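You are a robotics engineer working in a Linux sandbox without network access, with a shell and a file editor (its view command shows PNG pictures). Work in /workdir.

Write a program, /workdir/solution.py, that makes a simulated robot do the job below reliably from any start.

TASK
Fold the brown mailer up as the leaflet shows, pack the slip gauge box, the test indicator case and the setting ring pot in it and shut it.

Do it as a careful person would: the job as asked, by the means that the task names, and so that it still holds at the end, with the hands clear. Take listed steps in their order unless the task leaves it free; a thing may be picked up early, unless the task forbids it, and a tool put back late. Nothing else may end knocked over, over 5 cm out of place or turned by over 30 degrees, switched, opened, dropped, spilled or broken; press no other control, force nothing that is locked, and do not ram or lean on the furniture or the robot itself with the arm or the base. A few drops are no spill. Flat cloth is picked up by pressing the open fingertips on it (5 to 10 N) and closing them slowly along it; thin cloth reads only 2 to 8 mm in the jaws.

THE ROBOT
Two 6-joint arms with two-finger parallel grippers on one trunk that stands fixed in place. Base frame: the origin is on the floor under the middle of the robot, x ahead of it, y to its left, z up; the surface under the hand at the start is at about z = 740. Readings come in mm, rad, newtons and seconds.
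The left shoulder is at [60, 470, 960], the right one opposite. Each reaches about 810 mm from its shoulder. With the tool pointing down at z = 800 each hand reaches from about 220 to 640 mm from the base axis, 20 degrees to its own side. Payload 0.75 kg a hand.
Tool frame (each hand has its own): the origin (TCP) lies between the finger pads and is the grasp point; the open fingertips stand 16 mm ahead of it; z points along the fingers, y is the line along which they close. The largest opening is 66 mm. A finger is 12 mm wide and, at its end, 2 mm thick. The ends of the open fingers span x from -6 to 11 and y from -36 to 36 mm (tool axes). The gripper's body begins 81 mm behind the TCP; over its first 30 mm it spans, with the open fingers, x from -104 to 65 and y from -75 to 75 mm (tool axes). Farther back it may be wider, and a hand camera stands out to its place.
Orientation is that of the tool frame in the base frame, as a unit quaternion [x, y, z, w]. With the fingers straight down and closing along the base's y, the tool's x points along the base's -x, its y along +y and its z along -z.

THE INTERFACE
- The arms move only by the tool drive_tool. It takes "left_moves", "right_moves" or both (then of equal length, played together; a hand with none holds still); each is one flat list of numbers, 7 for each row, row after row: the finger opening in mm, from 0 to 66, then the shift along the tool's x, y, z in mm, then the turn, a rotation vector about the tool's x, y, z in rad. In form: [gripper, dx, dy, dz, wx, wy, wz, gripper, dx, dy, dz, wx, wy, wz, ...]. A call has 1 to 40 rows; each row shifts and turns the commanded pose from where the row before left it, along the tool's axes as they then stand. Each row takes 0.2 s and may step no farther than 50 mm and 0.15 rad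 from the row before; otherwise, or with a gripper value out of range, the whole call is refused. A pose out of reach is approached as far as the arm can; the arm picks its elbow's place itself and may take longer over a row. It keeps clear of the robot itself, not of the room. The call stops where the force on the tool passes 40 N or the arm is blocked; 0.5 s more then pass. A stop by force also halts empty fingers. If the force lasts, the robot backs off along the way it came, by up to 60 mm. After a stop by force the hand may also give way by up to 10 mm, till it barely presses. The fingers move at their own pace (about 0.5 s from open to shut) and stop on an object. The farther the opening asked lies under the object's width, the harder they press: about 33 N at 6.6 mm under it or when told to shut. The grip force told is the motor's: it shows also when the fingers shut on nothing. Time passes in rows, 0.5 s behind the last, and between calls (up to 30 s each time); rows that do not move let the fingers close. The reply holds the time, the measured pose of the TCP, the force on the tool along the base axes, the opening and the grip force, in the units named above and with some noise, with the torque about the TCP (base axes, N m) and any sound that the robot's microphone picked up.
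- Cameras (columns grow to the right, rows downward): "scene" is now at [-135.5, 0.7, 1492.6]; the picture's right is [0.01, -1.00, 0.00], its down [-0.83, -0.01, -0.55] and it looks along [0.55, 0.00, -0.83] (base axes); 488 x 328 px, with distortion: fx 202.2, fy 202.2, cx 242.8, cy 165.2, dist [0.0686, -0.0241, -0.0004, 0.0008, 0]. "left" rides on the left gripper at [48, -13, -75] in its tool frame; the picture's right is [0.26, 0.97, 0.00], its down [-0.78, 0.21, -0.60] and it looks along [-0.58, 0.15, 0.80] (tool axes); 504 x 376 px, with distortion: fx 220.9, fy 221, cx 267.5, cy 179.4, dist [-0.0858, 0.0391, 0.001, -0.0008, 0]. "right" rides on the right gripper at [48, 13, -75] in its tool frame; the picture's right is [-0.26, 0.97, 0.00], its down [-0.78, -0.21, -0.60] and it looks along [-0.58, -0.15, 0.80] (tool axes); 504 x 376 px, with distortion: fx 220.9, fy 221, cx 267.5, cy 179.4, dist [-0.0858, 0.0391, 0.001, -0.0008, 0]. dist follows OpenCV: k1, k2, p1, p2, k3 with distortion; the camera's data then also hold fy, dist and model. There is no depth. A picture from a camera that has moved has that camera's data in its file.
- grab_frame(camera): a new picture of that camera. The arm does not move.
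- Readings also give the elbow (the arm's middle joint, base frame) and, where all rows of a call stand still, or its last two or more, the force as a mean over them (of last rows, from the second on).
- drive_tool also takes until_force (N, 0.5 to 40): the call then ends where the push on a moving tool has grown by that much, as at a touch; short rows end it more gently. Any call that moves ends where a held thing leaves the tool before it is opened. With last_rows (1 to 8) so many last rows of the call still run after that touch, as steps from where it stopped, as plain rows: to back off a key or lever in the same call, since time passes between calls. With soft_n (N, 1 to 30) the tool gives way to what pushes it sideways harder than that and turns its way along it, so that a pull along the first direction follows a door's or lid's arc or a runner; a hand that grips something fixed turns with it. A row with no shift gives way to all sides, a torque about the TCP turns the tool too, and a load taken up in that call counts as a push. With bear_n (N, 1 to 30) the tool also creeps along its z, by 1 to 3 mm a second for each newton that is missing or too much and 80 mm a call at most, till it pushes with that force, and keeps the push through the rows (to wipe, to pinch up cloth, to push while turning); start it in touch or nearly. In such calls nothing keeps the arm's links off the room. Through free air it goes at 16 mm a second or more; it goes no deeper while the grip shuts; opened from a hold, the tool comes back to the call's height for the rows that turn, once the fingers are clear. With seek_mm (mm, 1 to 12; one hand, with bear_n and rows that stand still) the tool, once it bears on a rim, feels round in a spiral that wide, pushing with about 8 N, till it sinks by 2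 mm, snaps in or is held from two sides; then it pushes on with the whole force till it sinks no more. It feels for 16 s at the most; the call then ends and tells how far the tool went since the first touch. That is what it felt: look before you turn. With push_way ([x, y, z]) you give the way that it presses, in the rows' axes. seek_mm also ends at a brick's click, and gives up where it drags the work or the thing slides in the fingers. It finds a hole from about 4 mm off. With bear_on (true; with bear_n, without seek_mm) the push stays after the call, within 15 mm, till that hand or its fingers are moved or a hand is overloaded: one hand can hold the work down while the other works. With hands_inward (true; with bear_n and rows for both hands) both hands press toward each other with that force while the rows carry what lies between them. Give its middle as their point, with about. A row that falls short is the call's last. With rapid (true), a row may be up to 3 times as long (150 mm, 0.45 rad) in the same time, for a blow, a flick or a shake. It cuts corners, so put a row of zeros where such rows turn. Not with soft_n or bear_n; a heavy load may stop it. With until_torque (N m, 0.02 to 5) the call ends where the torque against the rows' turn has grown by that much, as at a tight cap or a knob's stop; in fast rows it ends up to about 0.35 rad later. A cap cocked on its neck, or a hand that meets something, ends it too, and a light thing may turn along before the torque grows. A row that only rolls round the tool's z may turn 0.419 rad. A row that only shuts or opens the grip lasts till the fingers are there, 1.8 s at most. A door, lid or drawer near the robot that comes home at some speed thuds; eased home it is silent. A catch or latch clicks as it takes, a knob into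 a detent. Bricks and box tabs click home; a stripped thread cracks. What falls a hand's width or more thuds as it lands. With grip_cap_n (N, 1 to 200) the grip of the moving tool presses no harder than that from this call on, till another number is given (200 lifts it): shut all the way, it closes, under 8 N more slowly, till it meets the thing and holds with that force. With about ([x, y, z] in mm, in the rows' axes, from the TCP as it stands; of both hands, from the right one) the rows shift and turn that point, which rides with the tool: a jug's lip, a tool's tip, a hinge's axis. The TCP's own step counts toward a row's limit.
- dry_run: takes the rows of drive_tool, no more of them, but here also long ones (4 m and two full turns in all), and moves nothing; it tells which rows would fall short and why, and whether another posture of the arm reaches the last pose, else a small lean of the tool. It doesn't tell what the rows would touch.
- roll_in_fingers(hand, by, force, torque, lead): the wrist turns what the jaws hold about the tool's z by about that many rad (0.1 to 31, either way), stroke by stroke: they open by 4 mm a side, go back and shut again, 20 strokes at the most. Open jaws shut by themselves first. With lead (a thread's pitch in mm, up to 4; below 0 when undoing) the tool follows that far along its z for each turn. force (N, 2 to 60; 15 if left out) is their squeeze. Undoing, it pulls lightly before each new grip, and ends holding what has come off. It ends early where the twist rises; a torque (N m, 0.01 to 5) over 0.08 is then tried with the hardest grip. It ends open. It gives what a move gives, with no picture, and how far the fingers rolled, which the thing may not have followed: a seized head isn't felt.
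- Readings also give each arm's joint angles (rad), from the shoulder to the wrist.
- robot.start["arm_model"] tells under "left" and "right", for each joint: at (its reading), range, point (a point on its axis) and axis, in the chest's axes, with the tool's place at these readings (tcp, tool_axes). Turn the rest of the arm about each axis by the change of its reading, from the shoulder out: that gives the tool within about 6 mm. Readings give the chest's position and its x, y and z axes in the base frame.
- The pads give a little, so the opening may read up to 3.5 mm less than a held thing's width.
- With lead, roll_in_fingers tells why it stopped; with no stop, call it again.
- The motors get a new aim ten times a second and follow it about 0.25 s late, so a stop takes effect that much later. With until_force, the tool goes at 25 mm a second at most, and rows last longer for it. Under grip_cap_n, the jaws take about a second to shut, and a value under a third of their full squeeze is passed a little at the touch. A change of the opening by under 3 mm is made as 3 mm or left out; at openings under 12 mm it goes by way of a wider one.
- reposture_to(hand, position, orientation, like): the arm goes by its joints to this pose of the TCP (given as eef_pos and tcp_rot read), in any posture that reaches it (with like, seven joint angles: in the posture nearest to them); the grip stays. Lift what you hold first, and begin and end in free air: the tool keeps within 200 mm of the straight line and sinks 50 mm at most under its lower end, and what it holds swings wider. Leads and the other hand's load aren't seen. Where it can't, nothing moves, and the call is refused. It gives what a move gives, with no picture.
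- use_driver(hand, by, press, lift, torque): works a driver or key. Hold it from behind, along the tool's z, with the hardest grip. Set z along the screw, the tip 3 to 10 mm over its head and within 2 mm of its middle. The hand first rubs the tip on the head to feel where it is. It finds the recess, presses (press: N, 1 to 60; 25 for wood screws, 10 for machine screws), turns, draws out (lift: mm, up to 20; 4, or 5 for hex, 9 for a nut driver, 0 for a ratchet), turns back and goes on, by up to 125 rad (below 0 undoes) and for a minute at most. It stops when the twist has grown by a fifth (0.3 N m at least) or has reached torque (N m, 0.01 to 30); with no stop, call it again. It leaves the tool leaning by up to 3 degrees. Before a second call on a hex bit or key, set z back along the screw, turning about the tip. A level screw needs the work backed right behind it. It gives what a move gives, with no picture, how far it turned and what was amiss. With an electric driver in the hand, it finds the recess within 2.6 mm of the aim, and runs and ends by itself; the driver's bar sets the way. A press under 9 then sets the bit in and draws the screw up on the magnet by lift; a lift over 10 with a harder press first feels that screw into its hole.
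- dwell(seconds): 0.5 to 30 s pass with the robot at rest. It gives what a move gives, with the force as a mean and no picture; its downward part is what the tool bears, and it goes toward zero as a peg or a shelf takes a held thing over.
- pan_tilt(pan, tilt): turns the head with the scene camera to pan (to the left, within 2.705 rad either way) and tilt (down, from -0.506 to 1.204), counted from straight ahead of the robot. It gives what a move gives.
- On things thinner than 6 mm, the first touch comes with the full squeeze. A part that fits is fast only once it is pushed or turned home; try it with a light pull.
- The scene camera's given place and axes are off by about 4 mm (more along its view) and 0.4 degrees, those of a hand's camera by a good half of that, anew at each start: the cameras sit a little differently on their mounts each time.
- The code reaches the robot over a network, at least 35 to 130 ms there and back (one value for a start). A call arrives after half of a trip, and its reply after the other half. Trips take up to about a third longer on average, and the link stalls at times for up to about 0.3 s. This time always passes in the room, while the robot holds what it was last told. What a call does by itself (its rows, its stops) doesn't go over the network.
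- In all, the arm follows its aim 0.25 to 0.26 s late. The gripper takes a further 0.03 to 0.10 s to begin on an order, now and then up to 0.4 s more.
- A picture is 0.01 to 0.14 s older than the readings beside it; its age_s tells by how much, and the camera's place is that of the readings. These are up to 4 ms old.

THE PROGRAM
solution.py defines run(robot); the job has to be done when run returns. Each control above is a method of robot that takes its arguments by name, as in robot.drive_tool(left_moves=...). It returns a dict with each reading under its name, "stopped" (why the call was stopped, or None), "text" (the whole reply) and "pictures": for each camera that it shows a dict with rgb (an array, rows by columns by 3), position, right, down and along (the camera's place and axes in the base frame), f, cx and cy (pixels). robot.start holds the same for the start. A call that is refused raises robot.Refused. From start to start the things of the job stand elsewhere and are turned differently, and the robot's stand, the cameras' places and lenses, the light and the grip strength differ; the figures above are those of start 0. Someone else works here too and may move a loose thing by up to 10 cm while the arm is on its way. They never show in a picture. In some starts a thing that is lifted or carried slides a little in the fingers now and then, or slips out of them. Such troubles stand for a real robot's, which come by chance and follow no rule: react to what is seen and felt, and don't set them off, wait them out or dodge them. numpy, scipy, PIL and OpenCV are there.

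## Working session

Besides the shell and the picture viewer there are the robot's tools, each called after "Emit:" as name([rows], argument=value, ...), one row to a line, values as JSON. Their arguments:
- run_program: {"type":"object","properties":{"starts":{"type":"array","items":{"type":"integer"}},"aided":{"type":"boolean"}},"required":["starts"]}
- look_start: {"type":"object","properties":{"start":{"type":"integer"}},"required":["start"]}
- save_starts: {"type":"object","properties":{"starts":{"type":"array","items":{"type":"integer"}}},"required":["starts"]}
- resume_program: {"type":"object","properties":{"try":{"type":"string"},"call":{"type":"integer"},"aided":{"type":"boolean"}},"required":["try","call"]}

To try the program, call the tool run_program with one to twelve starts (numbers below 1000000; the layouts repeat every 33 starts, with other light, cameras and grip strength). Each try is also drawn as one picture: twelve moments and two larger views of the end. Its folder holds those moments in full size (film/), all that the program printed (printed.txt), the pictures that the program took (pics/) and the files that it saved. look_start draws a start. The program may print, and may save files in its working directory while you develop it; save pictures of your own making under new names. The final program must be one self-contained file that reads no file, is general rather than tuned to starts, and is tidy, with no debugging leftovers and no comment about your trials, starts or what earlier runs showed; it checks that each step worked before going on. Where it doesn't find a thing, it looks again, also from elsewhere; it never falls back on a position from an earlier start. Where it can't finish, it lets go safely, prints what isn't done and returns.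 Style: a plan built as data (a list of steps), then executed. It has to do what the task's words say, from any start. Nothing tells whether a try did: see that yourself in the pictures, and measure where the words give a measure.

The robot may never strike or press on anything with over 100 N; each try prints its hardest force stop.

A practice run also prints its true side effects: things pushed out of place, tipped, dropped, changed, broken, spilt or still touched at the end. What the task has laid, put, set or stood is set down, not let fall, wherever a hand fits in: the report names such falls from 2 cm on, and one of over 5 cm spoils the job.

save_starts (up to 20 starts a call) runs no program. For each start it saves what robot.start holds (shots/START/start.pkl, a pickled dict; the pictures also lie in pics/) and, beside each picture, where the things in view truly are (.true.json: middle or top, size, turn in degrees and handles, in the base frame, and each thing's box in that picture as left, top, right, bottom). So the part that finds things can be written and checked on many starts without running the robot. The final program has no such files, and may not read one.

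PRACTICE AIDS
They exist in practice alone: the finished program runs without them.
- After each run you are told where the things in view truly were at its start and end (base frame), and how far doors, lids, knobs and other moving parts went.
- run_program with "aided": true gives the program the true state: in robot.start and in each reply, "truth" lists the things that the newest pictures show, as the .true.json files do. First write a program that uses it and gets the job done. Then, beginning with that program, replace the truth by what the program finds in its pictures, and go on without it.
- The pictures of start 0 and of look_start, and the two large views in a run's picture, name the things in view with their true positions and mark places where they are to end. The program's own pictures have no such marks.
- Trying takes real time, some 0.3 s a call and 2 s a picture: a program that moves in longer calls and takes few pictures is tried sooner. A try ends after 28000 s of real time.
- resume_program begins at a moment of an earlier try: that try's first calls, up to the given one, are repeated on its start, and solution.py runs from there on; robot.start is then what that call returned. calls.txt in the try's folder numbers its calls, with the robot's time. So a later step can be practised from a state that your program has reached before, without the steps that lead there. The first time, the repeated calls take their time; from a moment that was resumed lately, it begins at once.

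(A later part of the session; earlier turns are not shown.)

View /tmp/mont_c.png

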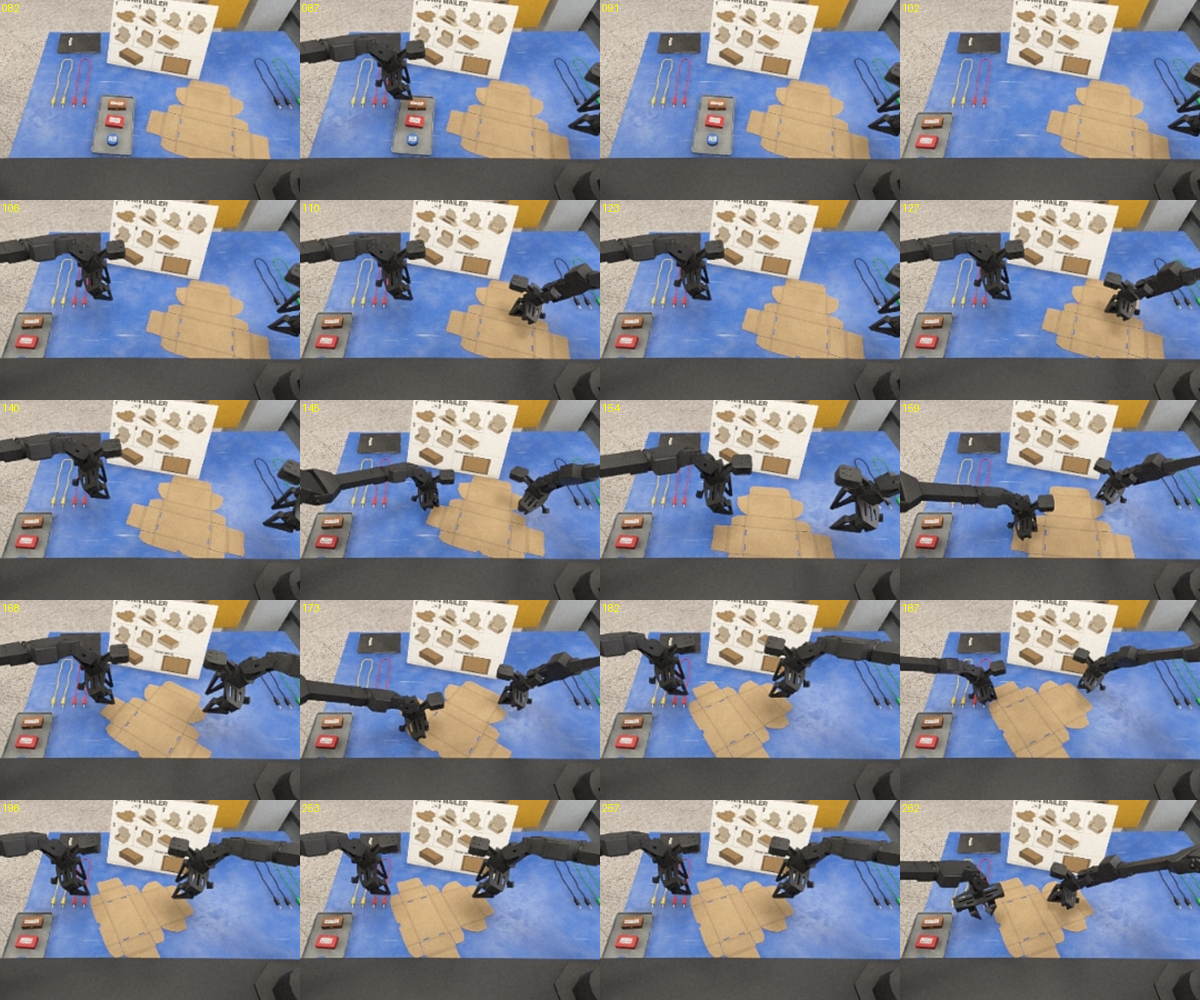

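Emit:
run_program(starts=[155,156,157,158,159,160,161,162,163,164,165])

```text
start 155: the program ran to its end; ended at 1039 s after 597 calls; force stops 0; side effects: none; picture: runs/099_start155/film.png
truly, at the start (base frame, mm): brown mailer middle [366.0, -157.0, 741.0], turned -60.0 degrees; slip gauge box middle [546.0, 145.0, 754.0], turned -93.0 degrees; brown mailer inside top [369.0, -155.0, 743.0], turned -60.0 degrees; test indicator case middle [466.0, 155.0, 754.0], turned -102.0 degrees; setting ring pot middle [389.0, 165.0, 754.0], turned -97.0 degrees; brown mailer front wall middle [294.0, -199.0, 741.0], turned to 0.0 degrees (shut 90.0, open 0.0); brown mailer left outer wall middle [303.0, -49.0, 741.0], turned to -0.0 degrees (shut 90.0, open 0.0); brown mailer left front ear middle [235.0, -94.0, 741.0], turned to -0.0 degrees (shut 90.0, open 0.0); brown mailer back wall middle [438.0, -116.0, 741.0], turned to -0.0 degrees (shut 90.0, open 0.0); brown mailer left wall top middle [289.0, -23.0, 741.0], turned to 0.0 degrees (shut 90.0, open 0.0); brown mailer left back ear middle [377.0, -13.0, 741.0], turned to 0.0 degrees (shut 90.0, open 0.0); brown mailer left inner wall middle [274.0, 2.0, 741.0], turned to 0.0 degrees (shut 90.0, open 0.0); brown mailer right outer wall middle [428.0, -266.0, 741.0], turned to -0.0 degrees (shut 90.0, open 0.0); brown mailer right front ear middle [355.0, -302.0, 741.0], turned to -0.0 degrees (shut 90.0, open 0.0); brown mailer right back ear middle [496.0, -220.0, 741.0], turned to 0.0 degrees (shut 90.0, open 0.0); brown mailer right wall top middle [443.0, -291.0, 741.0], turned to 0.0 degrees (shut 90.0, open 0.0)
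truly, at the end (base frame, mm): brown mailer left wall top middle [392.0, 25.0, 795.0], turned to 79.2 degrees (shut 90.0, open 0.0); brown mailer right wall top middle [392.0, -165.0, 795.0], turned to 79.6 degrees (shut 90.0, open 0.0); brown mailer left lid wing middle [392.0, 18.0, 773.0], turned to 88.8 degrees (shut 90.0, open 0.0); brown mailer right lid wing middle [392.0, -157.0, 773.0], turned to 88.8 degrees (shut 90.0, open 0.0); brown mailer left inner wall middle [392.0, 22.0, 770.0], turned to 99.9 degrees (shut 90.0, open 0.0); brown mailer left outer wall middle [392.0, 29.0, 768.0], turned to 89.6 degrees (shut 90.0, open 0.0); brown mailer right inner wall middle [392.0, -161.0, 770.0], turned to 99.5 degrees (shut 90.0, open 0.0); brown mailer right outer wall middle [392.0, -168.0, 768.0], turned to 89.6 degrees (shut 90.0, open 0.0); brown mailer lid middle [393.0, -70.0, 792.0], turned to 91.5 degrees (shut 90.0, open 0.0); brown mailer front wall middle [335.0, -70.0, 768.0], turned to 89.4 degrees (shut 90.0, open 0.0); brown mailer tuck flap middle [338.0, -70.0, 767.0], turned to 88.0 degrees (shut 90.0, open 0.0); brown mailer back wall middle [448.0, -70.0, 768.0], turned to 90.9 degrees (shut 90.0, open 0.0); outgoing tray middle [465.0, 159.0, 747.0], turned -98.0 degrees; red banana plug middle [502.0, 295.0, 746.0], turned -90.0 degrees; red banana plug middle [502.0, 335.0, 746.0], turned -90.0 degrees; black banana plug middle [502.0, -475.0, 746.0], turned -90.0 degrees
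truly, parts that move: brown mailer front wall turns from 90 (shut) to 0 (open) degrees: 0 at the start, 0 to 91.2 on the way, 89.4 at the end; brown mailer left outer wall turns from 90 (shut) to 0 (open) degrees: -0 at the start, -0.3 to 90.5 on the way, 89.6 at the end; brown mailer left front ear turns from 90 (shut) to 0 (open) degrees: -0 at the start, -0 to 157.8 on the way, 89.5 at the end; brown mailer back wall turns from 90 (shut) to 0 (open) degrees: -0 at the start, -0 to 161.1 on the way, 90.9 at the end; brown mailer left wall top turns from 90 (shut) to 0 (open) degrees: 0 at the start, -0.3 to 98.3 on the way, 79.2 at the end; brown mailer left back ear turns from 90 (shut) to 0 (open) degrees: 0 at the start, -74.6 to 149.2 on the way, 89.5 at the end; brown mailer left inner wall turns from 90 (shut) to 0 (open) degrees: 0 at the start, 0 to 110.2 on the way, 99.9 at the end; brown mailer right outer wall turns from 90 (shut) to 0 (open) degrees: -0 at the start, -0.1 to 90.5 on the way, 89.6 at the end
slide the blank between the hands: stopped in row 6 (left hand): the force on the tool changed by as much as was asked
The mailer is folded, packed and shut.

start 156: the program ran to its end; ended at 976 s after 564 calls; force stops 0; side effects: none; picture: runs/099_start156/film.png
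truly, at the start (base frame, mm): brown mailer middle [348.0, -96.0, 741.0], turned -87.0 degrees; slip gauge box middle [553.0, 241.0, 754.0], turned -89.0 degrees; brown mailer inside top [352.0, -96.0, 743.0], turned -87.0 degrees; test indicator case middle [473.0, 246.0, 754.0], turned -98.0 degrees; setting ring pot middle [395.0, 250.0, 754.0], turned -93.0 degrees; outgoing tray middle [473.0, 246.0, 747.0], turned -93.0 degrees; red banana plug middle [552.0, 345.0, 746.0], turned -90.0 degrees; red banana plug middle [552.0, 385.0, 746.0], turned -90.0 degrees; brown mailer front wall middle [265.0, -99.0, 741.0], turned to 0.0 degrees (shut 90.0, open 0.0); brown mailer back wall middle [431.0, -92.0, 741.0], turned to -0.0 degrees (shut 90.0, open 0.0); yellow banana plug middle [552.0, 430.0, 746.0], turned -90.0 degrees; brown mailer right outer wall middle [353.0, -221.0, 741.0], turned to -0.0 degrees (shut 90.0, open 0.0); brown mailer right front ear middle [272.0, -219.0, 741.0], turned to -0.0 degrees (shut 90.0, open 0.0); brown mailer left outer wall middle [342.0, 29.0, 741.0], turned to -0.0 degrees (shut 90.0, open 0.0); brown mailer left front ear middle [261.0, 20.0, 741.0], turned to -0.0 degrees (shut 90.0, open 0.0); brown mailer right back ear middle [435.0, -212.0, 741.0], turned to 0.0 degrees (shut 90.0, open 0.0)
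truly, at the end (base frame, mm): brown mailer left wall top middle [393.0, 80.0, 795.0], turned to 80.2 degrees (shut 90.0, open 0.0); brown mailer right wall top middle [384.0, -110.0, 795.0], turned to 79.9 degrees (shut 90.0, open 0.0); brown mailer left lid wing middle [392.0, 73.0, 773.0], turned to 88.8 degrees (shut 90.0, open 0.0); brown mailer left inner wall middle [392.0, 77.0, 770.0], turned to 98.9 degrees (shut 90.0, open 0.0); brown mailer right lid wing middle [384.0, -102.0, 773.0], turned to 88.8 degrees (shut 90.0, open 0.0); brown mailer left outer wall middle [393.0, 84.0, 768.0], turned to 89.6 degrees (shut 90.0, open 0.0); brown mailer right outer wall middle [384.0, -113.0, 768.0], turned to 89.6 degrees (shut 90.0, open 0.0); brown mailer right inner wall middle [384.0, -106.0, 770.0], turned to 99.2 degrees (shut 90.0, open 0.0); brown mailer lid middle [389.0, -15.0, 792.0], turned to 91.5 degrees (shut 90.0, open 0.0); brown mailer front wall middle [331.0, -12.0, 768.0], turned to 89.4 degrees (shut 90.0, open 0.0); brown mailer tuck flap middle [335.0, -12.0, 767.0], turned to 88.0 degrees (shut 90.0, open 0.0); brown mailer back wall middle [444.0, -17.0, 768.0], turned to 90.9 degrees (shut 90.0, open 0.0); outgoing tray middle [475.0, 247.0, 747.0], turned -94.0 degrees; red banana plug middle [552.0, 345.0, 746.0], turned -90.0 degrees; red banana plug middle [552.0, 385.0, 746.0], turned -90.0 degrees; black banana plug middle [552.0, -425.0, 746.0], turned -90.0 degrees
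truly, parts that move: brown mailer front wall turns from 90 (shut) to 0 (open) degrees: 0 at the start, 0 to 91.3 on the way, 89.4 at the end; brown mailer back wall turns from 90 (shut) to 0 (open) degrees: -0 at the start, -0 to 161.1 on the way, 90.9 at the end; brown mailer right outer wall turns from 90 (shut) to 0 (open) degrees: -0 at the start, -0 to 90.5 on the way, 89.6 at the end; brown mailer right front ear turns from 90 (shut) to 0 (open) degrees: -0 at the start, -0 to 152.9 on the way, 89.5 at the end; brown mailer left outer wall turns from 90 (shut) to 0 (open) degrees: -0 at the start, -0 to 90.5 on the way, 89.6 at the end; brown mailer left front ear turns from 90 (shut) to 0 (open) degrees: -0 at the start, -0 to 160.7 on the way, 89.5 at the end; brown mailer right back ear turns from 90 (shut) to 0 (open) degrees: 0 at the start, -74.8 to 153.4 on the way, 89.5 at the end; brown mailer right wall top turns from 90 (shut) to 0 (open) degrees: 0 at the start, 0 to 98.4 on the way, 79.9 at the end
The mailer is folded, packed and shut.

start 157: the program ran to its end; ended at 1065 s after 606 calls; force stops 0; side effects: none; picture: runs/099_start157/film.png
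truly, at the start (base frame, mm): brown mailer middle [436.0, -322.0, 741.0], turned -70.0 degrees; slip gauge box middle [475.0, 42.0, 754.0], turned -89.0 degrees; brown mailer inside top [440.0, -320.0, 743.0], turned -70.0 degrees; test indicator case middle [395.0, 46.0, 754.0], turned -98.0 degrees; setting ring pot middle [318.0, 49.0, 754.0], turned -93.0 degrees; brown mailer front wall middle [358.0, -350.0, 741.0], turned to 0.0 degrees (shut 90.0, open 0.0); brown mailer left front ear middle [318.0, -237.0, 741.0], turned to -0.0 degrees (shut 90.0, open 0.0); brown mailer right front ear middle [401.0, -462.0, 741.0], turned to -0.0 degrees (shut 90.0, open 0.0); brown mailer left outer wall middle [393.0, -204.0, 741.0], turned to -0.0 degrees (shut 90.0, open 0.0); brown mailer left wall top middle [383.0, -176.0, 741.0], turned to 0.0 degrees (shut 90.0, open 0.0); brown mailer right outer wall middle [479.0, -439.0, 741.0], turned to -0.0 degrees (shut 90.0, open 0.0); brown mailer back wall middle [514.0, -293.0, 741.0], turned to -0.0 degrees (shut 90.0, open 0.0); brown mailer left inner wall middle [373.0, -149.0, 741.0], turned to 0.0 degrees (shut 90.0, open 0.0); brown mailer right wall top middle [489.0, -467.0, 741.0], turned to 0.0 degrees (shut 90.0, open 0.0); brown mailer left back ear middle [472.0, -181.0, 741.0], turned to 0.0 degrees (shut 90.0, open 0.0); outgoing tray middle [395.0, 46.0, 747.0], turned -93.0 degrees
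truly, at the end (base frame, mm): brown mailer left wall top middle [385.0, -74.0, 795.0], turned to 80.3 degrees (shut 90.0, open 0.0); brown mailer right wall top middle [385.0, -265.0, 795.0], turned to 79.9 degrees (shut 90.0, open 0.0); brown mailer left lid wing middle [385.0, -82.0, 773.0], turned to 88.8 degrees (shut 90.0, open 0.0); brown mailer left outer wall middle [385.0, -71.0, 768.0], turned to 89.6 degrees (shut 90.0, open 0.0); brown mailer left inner wall middle [385.0, -78.0, 770.0], turned to 98.9 degrees (shut 90.0, open 0.0); brown mailer right lid wing middle [386.0, -257.0, 773.0], turned to 88.8 degrees (shut 90.0, open 0.0); brown mailer right inner wall middle [385.0, -261.0, 770.0], turned to 99.2 degrees (shut 90.0, open 0.0); brown mailer right outer wall middle [385.0, -268.0, 768.0], turned to 89.6 degrees (shut 90.0, open 0.0); brown mailer lid middle [386.0, -170.0, 792.0], turned to 91.5 degrees (shut 90.0, open 0.0); brown mailer front wall middle [328.0, -170.0, 768.0], turned to 89.4 degrees (shut 90.0, open 0.0); brown mailer tuck flap middle [332.0, -170.0, 767.0], turned to 88.0 degrees (shut 90.0, open 0.0); outgoing tray middle [394.0, 49.0, 747.0], turned -93.0 degrees; brown mailer back wall middle [441.0, -170.0, 768.0], turned to 90.9 degrees (shut 90.0, open 0.0); red banana plug middle [552.0, 195.0, 746.0], turned -90.0 degrees; red banana plug middle [552.0, 235.0, 746.0], turned -90.0 degrees; yellow banana plug middle [552.0, 280.0, 746.0], turned -90.0 degrees
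truly, parts that move: brown mailer front wall turns from 90 (shut) to 0 (open) degrees: 0 at the start, 0 to 91.4 on the way, 89.4 at the end; brown mailer left front ear turns from 90 (shut) to 0 (open) degrees: -0 at the start, -0 to 157 on the way, 89.5 at the end; brown mailer right front ear turns from 90 (shut) to 0 (open) degrees: -0 at the start, -0 to 153.8 on the way, 89.5 at the end; brown mailer left outer wall turns from 90 (shut) to 0 (open) degrees: -0 at the start, -0 to 90.5 on the way, 89.6 at the end; brown mailer left wall top turns from 90 (shut) to 0 (open) degrees: 0 at the start, -0.3 to 98.9 on the way, 80.3 at the end; brown mailer right outer wall turns from 90 (shut) to 0 (open) degrees: -0 at the start, -0 to 90.5 on the way, 89.6 at the end; brown mailer back wall turns from 90 (shut) to 0 (open) degrees: -0 at the start, -0 to 161.4 on the way, 90.9 at the end; brown mailer left inner wall turns from 90 (shut) to 0 (open) degrees: 0 at the start, 0 to 109.2 on the way, 98.9 at the end
break the front and back creases: the front edge has slipped off the finger
The mailer is folded, packed and shut.

start 158: the program ran to its end; ended at 1003 s after 566 calls; force stops 0; side effects: none; picture: runs/099_start158/film.png
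truly, at the start (base frame, mm): brown mailer middle [358.0, -87.0, 741.0], turned -54.0 degrees; slip gauge box middle [419.0, 230.0, 754.0], turned 91.0 degrees; brown mailer inside top [362.0, -85.0, 743.0], turned -54.0 degrees; test indicator case middle [499.0, 226.0, 754.0], turned 82.0 degrees; setting ring pot middle [577.0, 221.0, 754.0], turned 87.0 degrees; brown mailer front wall middle [291.0, -136.0, 741.0], turned to 0.0 degrees (shut 90.0, open 0.0); brown mailer back wall middle [426.0, -38.0, 741.0], turned to -0.0 degrees (shut 90.0, open 0.0); brown mailer left outer wall middle [285.0, 14.0, 741.0], turned to -0.0 degrees (shut 90.0, open 0.0); outgoing tray middle [499.0, 226.0, 747.0], turned 87.0 degrees; brown mailer left front ear middle [222.0, -38.0, 741.0], turned to -0.0 degrees (shut 90.0, open 0.0); brown mailer right outer wall middle [432.0, -188.0, 741.0], turned to -0.0 degrees (shut 90.0, open 0.0); brown mailer left lid wing middle [430.0, 97.0, 741.0], turned to 0.0 degrees (shut 90.0, open 0.0); brown mailer left wall top middle [267.0, 38.0, 741.0], turned to 0.0 degrees (shut 90.0, open 0.0); brown mailer left back ear middle [354.0, 58.0, 741.0], turned to 0.0 degrees (shut 90.0, open 0.0); brown mailer right front ear middle [363.0, -232.0, 741.0], turned to -0.0 degrees (shut 90.0, open 0.0); brown mailer right back ear middle [495.0, -136.0, 741.0], turned to 0.0 degrees (shut 90.0, open 0.0)
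truly, at the end (base frame, mm): brown mailer right wall top middle [384.0, -109.0, 795.0], turned to 80.0 degrees (shut 90.0, open 0.0); brown mailer left wall top middle [394.0, 81.0, 795.0], turned to 80.1 degrees (shut 90.0, open 0.0); brown mailer right lid wing middle [385.0, -101.0, 773.0], turned to 88.8 degrees (shut 90.0, open 0.0); brown mailer right outer wall middle [384.0, -112.0, 768.0], turned to 89.6 degrees (shut 90.0, open 0.0); brown mailer right inner wall middle [385.0, -105.0, 770.0], turned to 99.1 degrees (shut 90.0, open 0.0); brown mailer left lid wing middle [394.0, 73.0, 773.0], turned to 88.8 degrees (shut 90.0, open 0.0); brown mailer left inner wall middle [394.0, 78.0, 770.0], turned to 99.0 degrees (shut 90.0, open 0.0); brown mailer left outer wall middle [394.0, 85.0, 768.0], turned to 89.6 degrees (shut 90.0, open 0.0); brown mailer lid middle [390.0, -14.0, 792.0], turned to 91.5 degrees (shut 90.0, open 0.0); brown mailer front wall middle [333.0, -11.0, 768.0], turned to 89.4 degrees (shut 90.0, open 0.0); brown mailer tuck flap middle [336.0, -11.0, 767.0], turned to 88.0 degrees (shut 90.0, open 0.0); brown mailer back wall middle [445.0, -17.0, 768.0], turned to 90.9 degrees (shut 90.0, open 0.0); outgoing tray middle [502.0, 226.0, 747.0], turned 85.0 degrees; black banana plug middle [502.0, -375.0, 746.0], turned -90.0 degrees; black banana plug middle [502.0, -415.0, 746.0], turned -90.0 degrees; red banana plug middle [502.0, 395.0, 746.0], turned -90.0 degrees
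truly, parts that move: brown mailer front wall turns from 90 (shut) to 0 (open) degrees: 0 at the start, 0 to 91.3 on the way, 89.4 at the end; brown mailer back wall turns from 90 (shut) to 0 (open) degrees: -0 at the start, -0 to 161.5 on the way, 90.9 at the end; brown mailer left outer wall turns from 90 (shut) to 0 (open) degrees: -0 at the start, -0 to 90.5 on the way, 89.6 at the end; brown mailer left front ear turns from 90 (shut) to 0 (open) degrees: -0 at the start, -0 to 157.7 on the way, 89.5 at the end; brown mailer right outer wall turns from 90 (shut) to 0 (open) degrees: -0 at the start, -0.1 to 90.5 on the way, 89.6 at the end; brown mailer left lid wing turns from 90 (shut) to 0 (open) degrees: 0 at the start, -0.7 to 120.4 on the way, 88.8 at the end; brown mailer left wall top turns from 90 (shut) to 0 (open) degrees: 0 at the start, -0.3 to 98.7 on the way, 80.1 at the end; brown mailer left back ear turns from 90 (shut) to 0 (open) degrees: 0 at the start, -75.9 to 151.6 on the way, 89.5 at the end
The mailer is folded, packed and shut.

start 159: the program ran to its end; ended at 1070 s after 608 calls; force stops 0; side effects: none; picture: runs/099_start159/film.png
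truly, at the start (base frame, mm): brown mailer middle [369.0, -233.0, 741.0], turned -105.0 degrees; slip gauge box middle [459.0, 66.0, 754.0], turned -82.0 degrees; brown mailer inside top [373.0, -234.0, 743.0], turned -105.0 degrees; test indicator case middle [379.0, 61.0, 754.0], turned -91.0 degrees; setting ring pot middle [301.0, 55.0, 754.0], turned -86.0 degrees; brown mailer back wall middle [450.0, -254.0, 741.0], turned to -0.0 degrees (shut 90.0, open 0.0); brown mailer right back ear middle [418.0, -369.0, 741.0], turned to 0.0 degrees (shut 90.0, open 0.0); brown mailer lid middle [528.0, -274.0, 741.0], turned to -0.0 degrees (shut 90.0, open 0.0); brown mailer right lid wing middle [502.0, -377.0, 741.0], turned to 0.0 degrees (shut 90.0, open 0.0); brown mailer right outer wall middle [337.0, -353.0, 741.0], turned to -0.0 degrees (shut 90.0, open 0.0); brown mailer right wall top middle [330.0, -382.0, 741.0], turned to 0.0 degrees (shut 90.0, open 0.0); brown mailer left back ear middle [479.0, -138.0, 741.0], turned to 0.0 degrees (shut 90.0, open 0.0); brown mailer tuck flap middle [603.0, -294.0, 741.0], turned to -0.0 degrees (shut 90.0, open 0.0); brown mailer right inner wall middle [322.0, -411.0, 741.0], turned to 0.0 degrees (shut 90.0, open 0.0); brown mailer left lid wing middle [556.0, -172.0, 741.0], turned to 0.0 degrees (shut 90.0, open 0.0); brown mailer front wall middle [289.0, -211.0, 741.0], turned to 0.0 degrees (shut 90.0, open 0.0)
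truly, at the end (base frame, mm): brown mailer left wall top middle [390.0, -62.0, 795.0], turned to 80.5 degrees (shut 90.0, open 0.0); brown mailer right wall top middle [394.0, -252.0, 795.0], turned to 80.1 degrees (shut 90.0, open 0.0); brown mailer left lid wing middle [391.0, -70.0, 773.0], turned to 88.8 degrees (shut 90.0, open 0.0); brown mailer left outer wall middle [390.0, -58.0, 768.0], turned to 89.5 degrees (shut 90.0, open 0.0); brown mailer left inner wall middle [390.0, -66.0, 770.0], turned to 98.6 degrees (shut 90.0, open 0.0); brown mailer right lid wing middle [394.0, -244.0, 773.0], turned to 88.8 degrees (shut 90.0, open 0.0); brown mailer right inner wall middle [394.0, -248.0, 770.0], turned to 99.0 degrees (shut 90.0, open 0.0); brown mailer right outer wall middle [394.0, -255.0, 768.0], turned to 89.6 degrees (shut 90.0, open 0.0); brown mailer lid middle [393.0, -157.0, 792.0], turned to 91.5 degrees (shut 90.0, open 0.0); brown mailer front wall middle [335.0, -158.0, 768.0], turned to 89.4 degrees (shut 90.0, open 0.0); brown mailer tuck flap middle [338.0, -158.0, 767.0], turned to 88.0 degrees (shut 90.0, open 0.0); outgoing tray middle [384.0, 66.0, 747.0], turned -86.0 degrees; brown mailer back wall middle [448.0, -156.0, 768.0], turned to 90.9 degrees (shut 90.0, open 0.0); red banana plug middle [502.0, 195.0, 746.0], turned -90.0 degrees; red banana plug middle [502.0, 235.0, 746.0], turned -90.0 degrees; yellow banana plug middle [502.0, 280.0, 746.0], turned -90.0 degrees
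truly, parts that move: brown mailer back wall turns from 90 (shut) to 0 (open) degrees: -0 at the start, -0 to 161 on the way, 90.9 at the end; brown mailer right back ear turns from 90 (shut) to 0 (open) degrees: 0 at the start, -41.3 to 150 on the way, 89.5 at the end; brown mailer lid turns from 90 (shut) to 0 (open) degrees: -0 at the start, -0.2 to 91.5 on the way, 91.5 at the end; brown mailer right lid wing turns from 90 (shut) to 0 (open) degrees: 0 at the start, -0.3 to 116.3 on the way, 88.8 at the end; brown mailer right outer wall turns from 90 (shut) to 0 (open) degrees: -0 at the start, -0 to 90.5 on the way, 89.6 at the end; brown mailer right wall top turns from 90 (shut) to 0 (open) degrees: 0 at the start, -0.1 to 99.1 on the way, 80.1 at the end; brown mailer left back ear turns from 90 (shut) to 0 (open) degrees: 0 at the start, -74.3 to 153.7 on the way, 89.5 at the end; brown mailer tuck flap turns from 90 (shut) to 0 (open) degrees: -0 at the start, -0 to 118.9 on the way, 88 at the end
pack the slip gauge box: stopped in row 10 (left hand): the held thing left the tool
The mailer is folded, packed and shut.

start 160: the program ran to its end; ended at 999 s after 576 calls; force stops 0; side effects: none; picture: runs/099_start160/film.png
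truly, at the start (base frame, mm): brown mailer middle [390.0, -111.0, 741.0], turned -93.0 degrees; slip gauge box middle [415.0, 173.0, 754.0], turned 168.0 degrees; brown mailer inside top [393.0, -111.0, 743.0], turned -93.0 degrees; test indicator case middle [437.0, 251.0, 754.0], turned 159.0 degrees; setting ring pot middle [458.0, 326.0, 754.0], turned 164.0 degrees; brown mailer front wall middle [307.0, -106.0, 741.0], turned to -0.0 degrees (shut 90.0, open 0.0); brown mailer left front ear middle [315.0, 13.0, 741.0], turned to -0.0 degrees (shut 90.0, open 0.0); brown mailer left outer wall middle [397.0, 14.0, 741.0], turned to -0.0 degrees (shut 90.0, open 0.0); brown mailer left wall top middle [399.0, 44.0, 741.0], turned to 0.0 degrees (shut 90.0, open 0.0); brown mailer left inner wall middle [400.0, 73.0, 741.0], turned to 0.0 degrees (shut 90.0, open 0.0); brown mailer right front ear middle [301.0, -226.0, 741.0], turned to -0.0 degrees (shut 90.0, open 0.0); outgoing tray middle [437.0, 251.0, 747.0], turned 164.0 degrees; brown mailer back wall middle [473.0, -116.0, 741.0], turned to -0.0 degrees (shut 90.0, open 0.0); brown mailer left back ear middle [478.0, 4.0, 741.0], turned to 0.0 degrees (shut 90.0, open 0.0); brown mailer right outer wall middle [382.0, -236.0, 741.0], turned to -0.0 degrees (shut 90.0, open 0.0); brown mailer right wall top middle [380.0, -266.0, 741.0], turned to 0.0 degrees (shut 90.0, open 0.0)
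truly, at the end (base frame, mm): brown mailer left wall top middle [391.0, 62.0, 795.0], turned to 79.5 degrees (shut 90.0, open 0.0); brown mailer right wall top middle [392.0, -129.0, 795.0], turned to 80.0 degrees (shut 90.0, open 0.0); brown mailer left lid wing middle [391.0, 54.0, 773.0], turned to 88.8 degrees (shut 90.0, open 0.0); brown mailer left inner wall middle [391.0, 58.0, 770.0], turned to 99.6 degrees (shut 90.0, open 0.0); brown mailer left outer wall middle [391.0, 65.0, 768.0], turned to 89.6 degrees (shut 90.0, open 0.0); brown mailer right lid wing middle [392.0, -121.0, 773.0], turned to 88.8 degrees (shut 90.0, open 0.0); brown mailer right inner wall middle [392.0, -125.0, 770.0], turned to 99.1 degrees (shut 90.0, open 0.0); brown mailer right outer wall middle [392.0, -132.0, 768.0], turned to 89.6 degrees (shut 90.0, open 0.0); brown mailer lid middle [392.0, -34.0, 792.0], turned to 91.5 degrees (shut 90.0, open 0.0); brown mailer front wall middle [335.0, -34.0, 768.0], turned to 89.4 degrees (shut 90.0, open 0.0); brown mailer tuck flap middle [338.0, -34.0, 767.0], turned to 88.0 degrees (shut 90.0, open 0.0); brown mailer back wall middle [448.0, -33.0, 768.0], turned to 90.9 degrees (shut 90.0, open 0.0); outgoing tray middle [440.0, 249.0, 747.0], turned 165.0 degrees; red banana plug middle [602.0, 295.0, 746.0], turned -90.0 degrees; red banana plug middle [602.0, 335.0, 746.0], turned -90.0 degrees; yellow banana plug middle [602.0, 380.0, 746.0], turned -90.0 degrees
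truly, parts that move: brown mailer front wall turns from 90 (shut) to 0 (open) degrees: -0 at the start, -0 to 91.3 on the way, 89.4 at the end; brown mailer left front ear turns from 90 (shut) to 0 (open) degrees: -0 at the start, -0 to 152.4 on the way, 89.5 at the end; brown mailer left outer wall turns from 90 (shut) to 0 (open) degrees: -0 at the start, -0 to 90.5 on the way, 89.6 at the end; brown mailer left wall top turns from 90 (shut) to 0 (open) degrees: 0 at the start, -0.3 to 98.8 on the way, 79.5 at the end; brown mailer left inner wall turns from 90 (shut) to 0 (open) degrees: 0 at the start, 0 to 109.8 on the way, 99.6 at the end; brown mailer right front ear turns from 90 (shut) to 0 (open) degrees: -0 at the start, -0 to 153.9 on the way, 89.5 at the end; brown mailer back wall turns from 90 (shut) to 0 (open) degrees: -0 at the start, -0 to 161.4 on the way, 90.9 at the end; brown mailer left back ear turns from 90 (shut) to 0 (open) degrees: 0 at the start, -75.7 to 151.8 on the way, 89.5 at the end
The mailer is folded, packed and shut.

start 161: the program ran to its end; ended at 1008 s after 578 calls; force stops 0; side effects: none; picture: runs/099_start161/film.png
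truly, at the start (base frame, mm): brown mailer middle [360.0, -80.0, 741.0], turned -70.0 degrees; slip gauge box middle [547.0, 184.0, 754.0], turned -105.0 degrees; brown mailer inside top [364.0, -79.0, 743.0], turned -70.0 degrees; test indicator case middle [472.0, 211.0, 754.0], turned -114.0 degrees; setting ring pot middle [398.0, 237.0, 754.0], turned -109.0 degrees; outgoing tray middle [472.0, 211.0, 747.0], turned -109.0 degrees; brown mailer left inner wall middle [297.0, 93.0, 741.0], turned to 0.0 degrees (shut 90.0, open 0.0); brown mailer left wall top middle [307.0, 66.0, 741.0], turned to 0.0 degrees (shut 90.0, open 0.0); brown mailer left back ear middle [396.0, 61.0, 741.0], turned to 0.0 degrees (shut 90.0, open 0.0); brown mailer front wall middle [283.0, -108.0, 741.0], turned to 0.0 degrees (shut 90.0, open 0.0); brown mailer left outer wall middle [317.0, 37.0, 741.0], turned to -0.0 degrees (shut 90.0, open 0.0); brown mailer left lid wing middle [480.0, 77.0, 741.0], turned to 0.0 degrees (shut 90.0, open 0.0); brown mailer back wall middle [438.0, -51.0, 741.0], turned to -0.0 degrees (shut 90.0, open 0.0); brown mailer right outer wall middle [403.0, -197.0, 741.0], turned to -0.0 degrees (shut 90.0, open 0.0); brown mailer right front ear middle [325.0, -220.0, 741.0], turned to -0.0 degrees (shut 90.0, open 0.0); brown mailer left front ear middle [243.0, 4.0, 741.0], turned to -0.0 degrees (shut 90.0, open 0.0)
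truly, at the end (base frame, mm): brown mailer left wall top middle [378.0, 61.0, 795.0], turned to 80.5 degrees (shut 90.0, open 0.0); brown mailer right wall top middle [379.0, -130.0, 795.0], turned to 80.1 degrees (shut 90.0, open 0.0); brown mailer left lid wing middle [378.0, 53.0, 773.0], turned to 88.8 degrees (shut 90.0, open 0.0); brown mailer left outer wall middle [378.0, 64.0, 768.0], turned to 89.6 degrees (shut 90.0, open 0.0); brown mailer left inner wall middle [378.0, 57.0, 770.0], turned to 98.7 degrees (shut 90.0, open 0.0); brown mailer right lid wing middle [379.0, -122.0, 773.0], turned to 88.8 degrees (shut 90.0, open 0.0); brown mailer right outer wall middle [379.0, -133.0, 768.0], turned to 89.6 degrees (shut 90.0, open 0.0); brown mailer right inner wall middle [379.0, -126.0, 770.0], turned to 99.0 degrees (shut 90.0, open 0.0); brown mailer lid middle [379.0, -35.0, 792.0], turned to 91.5 degrees (shut 90.0, open 0.0); brown mailer front wall middle [322.0, -35.0, 768.0], turned to 89.4 degrees (shut 90.0, open 0.0); brown mailer tuck flap middle [325.0, -35.0, 767.0], turned to 88.0 degrees (shut 90.0, open 0.0); brown mailer back wall middle [434.0, -34.0, 768.0], turned to 90.9 degrees (shut 90.0, open 0.0); outgoing tray middle [470.0, 210.0, 747.0], turned -108.0 degrees; red banana plug middle [552.0, 345.0, 746.0], turned -90.0 degrees; black banana plug middle [552.0, -425.0, 746.0], turned -90.0 degrees; red banana plug middle [552.0, 385.0, 746.0], turned -90.0 degrees
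truly, parts that move: brown mailer left inner wall turns from 90 (shut) to 0 (open) degrees: 0 at the start, 0 to 107.6 on the way, 98.7 at the end; brown mailer left wall top turns from 90 (shut) to 0 (open) degrees: 0 at the start, -0.3 to 98.9 on the way, 80.5 at the end; brown mailer left back ear turns from 90 (shut) to 0 (open) degrees: 0 at the start, -75.8 to 153.7 on the way, 89.5 at the end; brown mailer front wall turns from 90 (shut) to 0 (open) degrees: 0 at the start, 0 to 90.6 on the way, 89.4 at the end; brown mailer left outer wall turns from 90 (shut) to 0 (open) degrees: -0 at the start, -0 to 90.5 on the way, 89.6 at the end; brown mailer left lid wing turns from 90 (shut) to 0 (open) degrees: 0 at the start, -0.4 to 117.9 on the way, 88.8 at the end; brown mailer back wall turns from 90 (shut) to 0 (open) degrees: -0 at the start, -0 to 161.4 on the way, 90.9 at the end; brown mailer right outer wall turns from 90 (shut) to 0 (open) degrees: -0 at the start, -0 to 90.5 on the way, 89.6 at the end
The mailer is folded, packed and shut.

start 162: the program ran to its end; ended at 1075 s after 599 calls; force stops 0; side effects: none; picture: runs/099_start162/film.png
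truly, at the start (base frame, mm): brown mailer middle [394.0, -284.0, 741.0], turned -77.0 degrees; slip gauge box middle [510.0, 159.0, 754.0], turned -80.0 degrees; brown mailer inside top [398.0, -283.0, 743.0], turned -77.0 degrees; test indicator case middle [430.0, 151.0, 754.0], turned -89.0 degrees; setting ring pot middle [352.0, 143.0, 754.0], turned -84.0 degrees; outgoing tray middle [430.0, 151.0, 747.0], turned -84.0 degrees; brown mailer left outer wall middle [365.0, -163.0, 741.0], turned to -0.0 degrees (shut 90.0, open 0.0); brown mailer left front ear middle [287.0, -186.0, 741.0], turned to -0.0 degrees (shut 90.0, open 0.0); brown mailer left wall top middle [359.0, -133.0, 741.0], turned to 0.0 degrees (shut 90.0, open 0.0); brown mailer front wall middle [313.0, -303.0, 741.0], turned to 0.0 degrees (shut 90.0, open 0.0); brown mailer left inner wall middle [352.0, -105.0, 741.0], turned to 0.0 degrees (shut 90.0, open 0.0); brown mailer left back ear middle [446.0, -149.0, 741.0], turned to 0.0 degrees (shut 90.0, open 0.0); brown mailer back wall middle [475.0, -265.0, 741.0], turned to -0.0 degrees (shut 90.0, open 0.0); brown mailer left lid wing middle [531.0, -143.0, 741.0], turned to 0.0 degrees (shut 90.0, open 0.0); brown mailer right outer wall middle [423.0, -406.0, 741.0], turned to -0.0 degrees (shut 90.0, open 0.0); brown mailer right front ear middle [342.0, -419.0, 741.0], turned to -0.0 degrees (shut 90.0, open 0.0)
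truly, at the end (base frame, mm): brown mailer left wall top middle [380.0, 25.0, 795.0], turned to 80.4 degrees (shut 90.0, open 0.0); brown mailer right wall top middle [379.0, -166.0, 795.0], turned to 80.3 degrees (shut 90.0, open 0.0); brown mailer left lid wing middle [380.0, 17.0, 773.0], turned to 88.8 degrees (shut 90.0, open 0.0); brown mailer left outer wall middle [380.0, 28.0, 768.0], turned to 89.6 degrees (shut 90.0, open 0.0); brown mailer left inner wall middle [380.0, 21.0, 770.0], turned to 98.7 degrees (shut 90.0, open 0.0); brown mailer right lid wing middle [379.0, -158.0, 773.0], turned to 88.8 degrees (shut 90.0, open 0.0); brown mailer right inner wall middle [379.0, -162.0, 770.0], turned to 98.8 degrees (shut 90.0, open 0.0); brown mailer right outer wall middle [379.0, -169.0, 768.0], turned to 89.6 degrees (shut 90.0, open 0.0); brown mailer lid middle [380.0, -70.0, 792.0], turned to 91.5 degrees (shut 90.0, open 0.0); brown mailer front wall middle [323.0, -70.0, 768.0], turned to 89.4 degrees (shut 90.0, open 0.0); brown mailer tuck flap middle [326.0, -70.0, 767.0], turned to 88.0 degrees (shut 90.0, open 0.0); outgoing tray middle [427.0, 158.0, 747.0], turned -84.0 degrees; brown mailer back wall middle [436.0, -71.0, 768.0], turned to 90.9 degrees (shut 90.0, open 0.0); red banana plug middle [602.0, 195.0, 746.0], turned -90.0 degrees; red banana plug middle [602.0, 235.0, 746.0], turned -90.0 degrees; yellow banana plug middle [602.0, 280.0, 746.0], turned -90.0 degrees
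truly, parts that move: brown mailer left outer wall turns from 90 (shut) to 0 (open) degrees: -0 at the start, -0 to 90.5 on the way, 89.6 at the end; brown mailer left front ear turns from 90 (shut) to 0 (open) degrees: -0 at the start, -0 to 156.6 on the way, 89.5 at the end; brown mailer left wall top turns from 90 (shut) to 0 (open) degrees: 0 at the start, -0.3 to 98.1 on the way, 80.4 at the end; brown mailer front wall turns from 90 (shut) to 0 (open) degrees: 0 at the start, 0 to 91 on the way, 89.4 at the end; brown mailer left inner wall turns from 90 (shut) to 0 (open) degrees: 0 at the start, 0 to 109.6 on the way, 98.7 at the end; brown mailer left back ear turns from 90 (shut) to 0 (open) degrees: 0 at the start, -75.7 to 153 on the way, 89.5 at the end; brown mailer back wall turns from 90 (shut) to 0 (open) degrees: -0 at the start, -0 to 161.4 on the way, 90.9 at the end; brown mailer left lid wing turns from 90 (shut) to 0 (open) degrees: 0 at the start, 0 to 119.4 on the way, 88.8 at the end
The mailer is folded, packed and shut.

start 163: the program ran to its end; ended at 1067 s after 605 calls; force stops 0; side effects: none; picture: runs/099_start163/film.png
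truly, at the start (base frame, mm): brown mailer middle [470.0, -248.0, 741.0], turned 129.0 degrees; slip gauge box middle [453.0, 45.0, 754.0], turned 99.0 degrees; brown mailer inside top [467.0, -250.0, 743.0], turned 129.0 degrees; test indicator case middle [533.0, 52.0, 754.0], turned 90.0 degrees; setting ring pot middle [610.0, 58.0, 754.0], turned 95.0 degrees; brown mailer back wall middle [405.0, -299.0, 741.0], turned to -0.0 degrees (shut 90.0, open 0.0); brown mailer lid middle [342.0, -350.0, 741.0], turned to -0.0 degrees (shut 90.0, open 0.0); brown mailer left back ear middle [481.0, -392.0, 741.0], turned to 0.0 degrees (shut 90.0, open 0.0); brown mailer right back ear middle [332.0, -205.0, 741.0], turned to 0.0 degrees (shut 90.0, open 0.0); brown mailer left outer wall middle [548.0, -345.0, 741.0], turned to -0.0 degrees (shut 90.0, open 0.0); brown mailer left lid wing middle [407.0, -434.0, 741.0], turned to 0.0 degrees (shut 90.0, open 0.0); brown mailer right outer wall middle [393.0, -150.0, 741.0], turned to -0.0 degrees (shut 90.0, open 0.0); brown mailer front wall middle [535.0, -196.0, 741.0], turned to 0.0 degrees (shut 90.0, open 0.0); brown mailer right lid wing middle [275.0, -268.0, 741.0], turned to 0.0 degrees (shut 90.0, open 0.0); brown mailer left wall top middle [567.0, -369.0, 741.0], turned to 0.0 degrees (shut 90.0, open 0.0); brown mailer right wall top middle [374.0, -126.0, 741.0], turned to 0.0 degrees (shut 90.0, open 0.0)
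truly, at the end (base frame, mm): brown mailer left wall top middle [385.0, -76.0, 795.0], turned to 79.9 degrees (shut 90.0, open 0.0); brown mailer right wall top middle [385.0, -266.0, 795.0], turned to 80.3 degrees (shut 90.0, open 0.0); brown mailer left lid wing middle [385.0, -84.0, 773.0], turned to 88.8 degrees (shut 90.0, open 0.0); brown mailer left outer wall middle [385.0, -73.0, 768.0], turned to 89.6 degrees (shut 90.0, open 0.0); brown mailer left inner wall middle [385.0, -80.0, 770.0], turned to 99.2 degrees (shut 90.0, open 0.0); brown mailer right lid wing middle [385.0, -258.0, 773.0], turned to 88.8 degrees (shut 90.0, open 0.0); brown mailer right inner wall middle [385.0, -262.0, 770.0], turned to 98.9 degrees (shut 90.0, open 0.0); brown mailer right outer wall middle [385.0, -270.0, 768.0], turned to 89.5 degrees (shut 90.0, open 0.0); brown mailer lid middle [385.0, -171.0, 792.0], turned to 91.1 degrees (shut 90.0, open 0.0); brown mailer front wall middle [328.0, -171.0, 768.0], turned to 89.2 degrees (shut 90.0, open 0.0); brown mailer tuck flap middle [331.0, -171.0, 767.0], turned to 88.4 degrees (shut 90.0, open 0.0); brown mailer back wall middle [441.0, -171.0, 768.0], turned to 91.3 degrees (shut 90.0, open 0.0); outgoing tray middle [531.0, 52.0, 747.0], turned 95.0 degrees; red banana plug middle [602.0, 195.0, 746.0], turned -90.0 degrees; red banana plug middle [602.0, 235.0, 746.0], turned -90.0 degrees; yellow banana plug middle [602.0, 280.0, 746.0], turned -90.0 degrees
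truly, parts that move: brown mailer back wall turns from 90 (shut) to 0 (open) degrees: -0 at the start, -0.2 to 161.4 on the way, 91.3 at the end; brown mailer lid turns from 90 (shut) to 0 (open) degrees: -0 at the start, -0.5 to 91.1 on the way, 91.1 at the end; brown mailer left back ear turns from 90 (shut) to 0 (open) degrees: 0 at the start, -75.5 to 152.2 on the way, 89.5 at the end; brown mailer right back ear turns from 90 (shut) to 0 (open) degrees: 0 at the start, -41.7 to 153.6 on the way, 89.5 at the end; brown mailer left outer wall turns from 90 (shut) to 0 (open) degrees: -0 at the start, -0 to 90.5 on the way, 89.6 at the end; brown mailer left lid wing turns from 90 (shut) to 0 (open) degrees: 0 at the start, 0 to 120.6 on the way, 88.8 at the end; brown mailer right outer wall turns from 90 (shut) to 0 (open) degrees: -0 at the start, -1 to 90.5 on the way, 89.5 at the end; brown mailer front wall turns from 90 (shut) to 0 (open) degrees: 0 at the start, 0 to 91.1 on the way, 89.2 at the end
slide the blank between the hands: stopped in row 6 (right hand): the force on the tool changed by as much as was asked
The mailer is folded, packed and shut.

start 164: the program ran to its end; ended at 974 s after 570 calls; force stops 0; side effects: none; picture: runs/099_start164/film.png
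truly, at the start (base frame, mm): brown mailer middle [353.0, -146.0, 741.0], turned -138.0 degrees; slip gauge box middle [575.0, 93.0, 754.0], turned -99.0 degrees; brown mailer inside top [356.0, -149.0, 743.0], turned -138.0 degrees; test indicator case middle [497.0, 111.0, 754.0], turned -108.0 degrees; setting ring pot middle [421.0, 128.0, 754.0], turned -103.0 degrees; brown mailer back wall middle [410.0, -207.0, 741.0], turned to -0.0 degrees (shut 90.0, open 0.0); brown mailer lid middle [464.0, -267.0, 741.0], turned to -0.0 degrees (shut 90.0, open 0.0); brown mailer right back ear middle [320.0, -287.0, 741.0], turned to 0.0 degrees (shut 90.0, open 0.0); brown mailer right lid wing middle [387.0, -340.0, 741.0], turned to 0.0 degrees (shut 90.0, open 0.0); brown mailer right outer wall middle [261.0, -230.0, 741.0], turned to -0.0 degrees (shut 90.0, open 0.0); brown mailer left back ear middle [497.0, -125.0, 741.0], turned to 0.0 degrees (shut 90.0, open 0.0); brown mailer left lid wing middle [544.0, -196.0, 741.0], turned to 0.0 degrees (shut 90.0, open 0.0); brown mailer right wall top middle [239.0, -250.0, 741.0], turned to 0.0 degrees (shut 90.0, open 0.0); brown mailer tuck flap middle [517.0, -325.0, 741.0], turned to -0.0 degrees (shut 90.0, open 0.0); brown mailer front wall middle [298.0, -85.0, 741.0], turned to 0.0 degrees (shut 90.0, open 0.0); brown mailer left outer wall middle [446.0, -62.0, 741.0], turned to -0.0 degrees (shut 90.0, open 0.0)
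truly, at the end (base frame, mm): brown mailer left wall top middle [387.0, -29.0, 795.0], turned to 79.8 degrees (shut 90.0, open 0.0); brown mailer right wall top middle [388.0, -219.0, 795.0], turned to 79.5 degrees (shut 90.0, open 0.0); brown mailer left lid wing middle [388.0, -37.0, 773.0], turned to 88.8 degrees (shut 90.0, open 0.0); brown mailer left outer wall middle [387.0, -26.0, 768.0], turned to 89.6 degrees (shut 90.0, open 0.0); brown mailer left inner wall middle [387.0, -33.0, 770.0], turned to 99.3 degrees (shut 90.0, open 0.0); brown mailer right lid wing middle [388.0, -212.0, 773.0], turned to 88.8 degrees (shut 90.0, open 0.0); brown mailer right inner wall middle [388.0, -216.0, 770.0], turned to 99.6 degrees (shut 90.0, open 0.0); brown mailer right outer wall middle [388.0, -223.0, 768.0], turned to 89.6 degrees (shut 90.0, open 0.0); brown mailer lid middle [388.0, -124.0, 792.0], turned to 91.4 degrees (shut 90.0, open 0.0); brown mailer front wall middle [331.0, -124.0, 768.0], turned to 89.4 degrees (shut 90.0, open 0.0); brown mailer tuck flap middle [334.0, -124.0, 767.0], turned to 88.1 degrees (shut 90.0, open 0.0); brown mailer back wall middle [444.0, -124.0, 768.0], turned to 91.0 degrees (shut 90.0, open 0.0); outgoing tray middle [496.0, 114.0, 747.0], turned -103.0 degrees; red banana plug middle [502.0, 245.0, 746.0], turned -90.0 degrees; red banana plug middle [502.0, 285.0, 746.0], turned -90.0 degrees; black banana plug middle [502.0, -525.0, 746.0], turned -90.0 degrees
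truly, parts that move: brown mailer back wall turns from 90 (shut) to 0 (open) degrees: -0 at the start, -0 to 161.4 on the way, 91 at the end; brown mailer lid turns from 90 (shut) to 0 (open) degrees: -0 at the start, -0.2 to 91.5 on the way, 91.4 at the end; brown mailer right back ear turns from 90 (shut) to 0 (open) degrees: 0 at the start, -75.7 to 152.8 on the way, 89.5 at the end; brown mailer right lid wing turns from 90 (shut) to 0 (open) degrees: 0 at the start, -0.5 to 118 on the way, 88.8 at the end; brown mailer right outer wall turns from 90 (shut) to 0 (open) degrees: -0 at the start, -0.1 to 90.5 on the way, 89.6 at the end; brown mailer left back ear turns from 90 (shut) to 0 (open) degrees: 0 at the start, -75.7 to 150.3 on the way, 89.5 at the end; brown mailer left lid wing turns from 90 (shut) to 0 (open) degrees: 0 at the start, 0 to 123.9 on the way, 88.8 at the end; brown mailer right wall top turns from 90 (shut) to 0 (open) degrees: 0 at the start, 0 to 98.9 on the way, 79.5 at the end
The mailer is folded, packed and shut.

start 165: the program ran to its end; ended at 1030 s after 591 calls; force stops 0; side effects: none; picture: runs/099_start165/film.png
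truly, at the start (base frame, mm): brown mailer middle [403.0, -262.0, 741.0], turned -102.0 degrees; slip gauge box middle [440.0, 222.0, 754.0], turned 4.0 degrees; brown mailer inside top [407.0, -262.0, 743.0], turned -102.0 degrees; test indicator case middle [440.0, 142.0, 754.0], turned -5.0 degrees; setting ring pot middle [440.0, 64.0, 754.0], turned 0.0 degrees; outgoing tray middle [440.0, 142.0, 747.0], turned 0.0 degrees; brown mailer front wall middle [322.0, -245.0, 741.0], turned to 0.0 degrees (shut 90.0, open 0.0); brown mailer left front ear middle [347.0, -128.0, 741.0], turned to -0.0 degrees (shut 90.0, open 0.0); brown mailer left outer wall middle [428.0, -139.0, 741.0], turned to -0.0 degrees (shut 90.0, open 0.0); brown mailer left wall top middle [434.0, -110.0, 741.0], turned to 0.0 degrees (shut 90.0, open 0.0); brown mailer back wall middle [484.0, -278.0, 741.0], turned to -0.0 degrees (shut 90.0, open 0.0); brown mailer left inner wall middle [440.0, -81.0, 741.0], turned to 0.0 degrees (shut 90.0, open 0.0); brown mailer left back ear middle [507.0, -161.0, 741.0], turned to 0.0 degrees (shut 90.0, open 0.0); brown mailer right front ear middle [299.0, -363.0, 741.0], turned to -0.0 degrees (shut 90.0, open 0.0); brown mailer right outer wall middle [378.0, -384.0, 741.0], turned to -0.0 degrees (shut 90.0, open 0.0); brown mailer right wall top middle [372.0, -413.0, 741.0], turned to 0.0 degrees (shut 90.0, open 0.0)
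truly, at the end (base frame, mm): brown mailer left wall top middle [381.0, -35.0, 795.0], turned to 79.9 degrees (shut 90.0, open 0.0); brown mailer right wall top middle [379.0, -225.0, 795.0], turned to 79.9 degrees (shut 90.0, open 0.0); brown mailer left lid wing middle [381.0, -43.0, 773.0], turned to 88.8 degrees (shut 90.0, open 0.0); brown mailer right lid wing middle [379.0, -217.0, 773.0], turned to 88.8 degrees (shut 90.0, open 0.0); brown mailer left outer wall middle [381.0, -31.0, 768.0], turned to 89.6 degrees (shut 90.0, open 0.0); brown mailer left inner wall middle [381.0, -39.0, 770.0], turned to 99.2 degrees (shut 90.0, open 0.0); brown mailer right inner wall middle [379.0, -221.0, 770.0], turned to 99.2 degrees (shut 90.0, open 0.0); brown mailer right outer wall middle [379.0, -228.0, 768.0], turned to 89.6 degrees (shut 90.0, open 0.0); brown mailer lid middle [381.0, -130.0, 792.0], turned to 91.5 degrees (shut 90.0, open 0.0); brown mailer front wall middle [323.0, -129.0, 768.0], turned to 89.4 degrees (shut 90.0, open 0.0); brown mailer tuck flap middle [326.0, -129.0, 767.0], turned to 88.0 degrees (shut 90.0, open 0.0); brown mailer back wall middle [436.0, -131.0, 768.0], turned to 90.9 degrees (shut 90.0, open 0.0); outgoing tray middle [443.0, 151.0, 747.0], turned 2.0 degrees; red banana plug middle [602.0, 195.0, 746.0], turned -90.0 degrees; red banana plug middle [602.0, 235.0, 746.0], turned -90.0 degrees; yellow banana plug middle [602.0, 280.0, 746.0], turned -90.0 degrees
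truly, parts that move: brown mailer front wall turns from 90 (shut) to 0 (open) degrees: 0 at the start, 0 to 90.6 on the way, 89.4 at the end; brown mailer left front ear turns from 90 (shut) to 0 (open) degrees: -0 at the start, -0 to 159.9 on the way, 89.5 at the end; brown mailer left outer wall turns from 90 (shut) to 0 (open) degrees: -0 at the start, -0.1 to 90.5 on the way, 89.6 at the end; brown mailer left wall top turns from 90 (shut) to 0 (open) degrees: 0 at the start, -0.3 to 98.2 on the way, 79.9 at the end; brown mailer back wall turns from 90 (shut) to 0 (open) degrees: -0 at the start, -0 to 161.2 on the way, 90.9 at the end; brown mailer left inner wall turns from 90 (shut) to 0 (open) degrees: 0 at the start, 0 to 109.9 on the way, 99.2 at the end; brown mailer left back ear turns from 90 (shut) to 0 (open) degrees: 0 at the start, -75.1 to 149.3 on the way, 89.5 at the end; brown mailer right front ear turns from 90 (shut) to 0 (open) degrees: -0 at the start, -0 to 151.2 on the way, 89.5 at the end
The mailer is folded, packed and shut.
```

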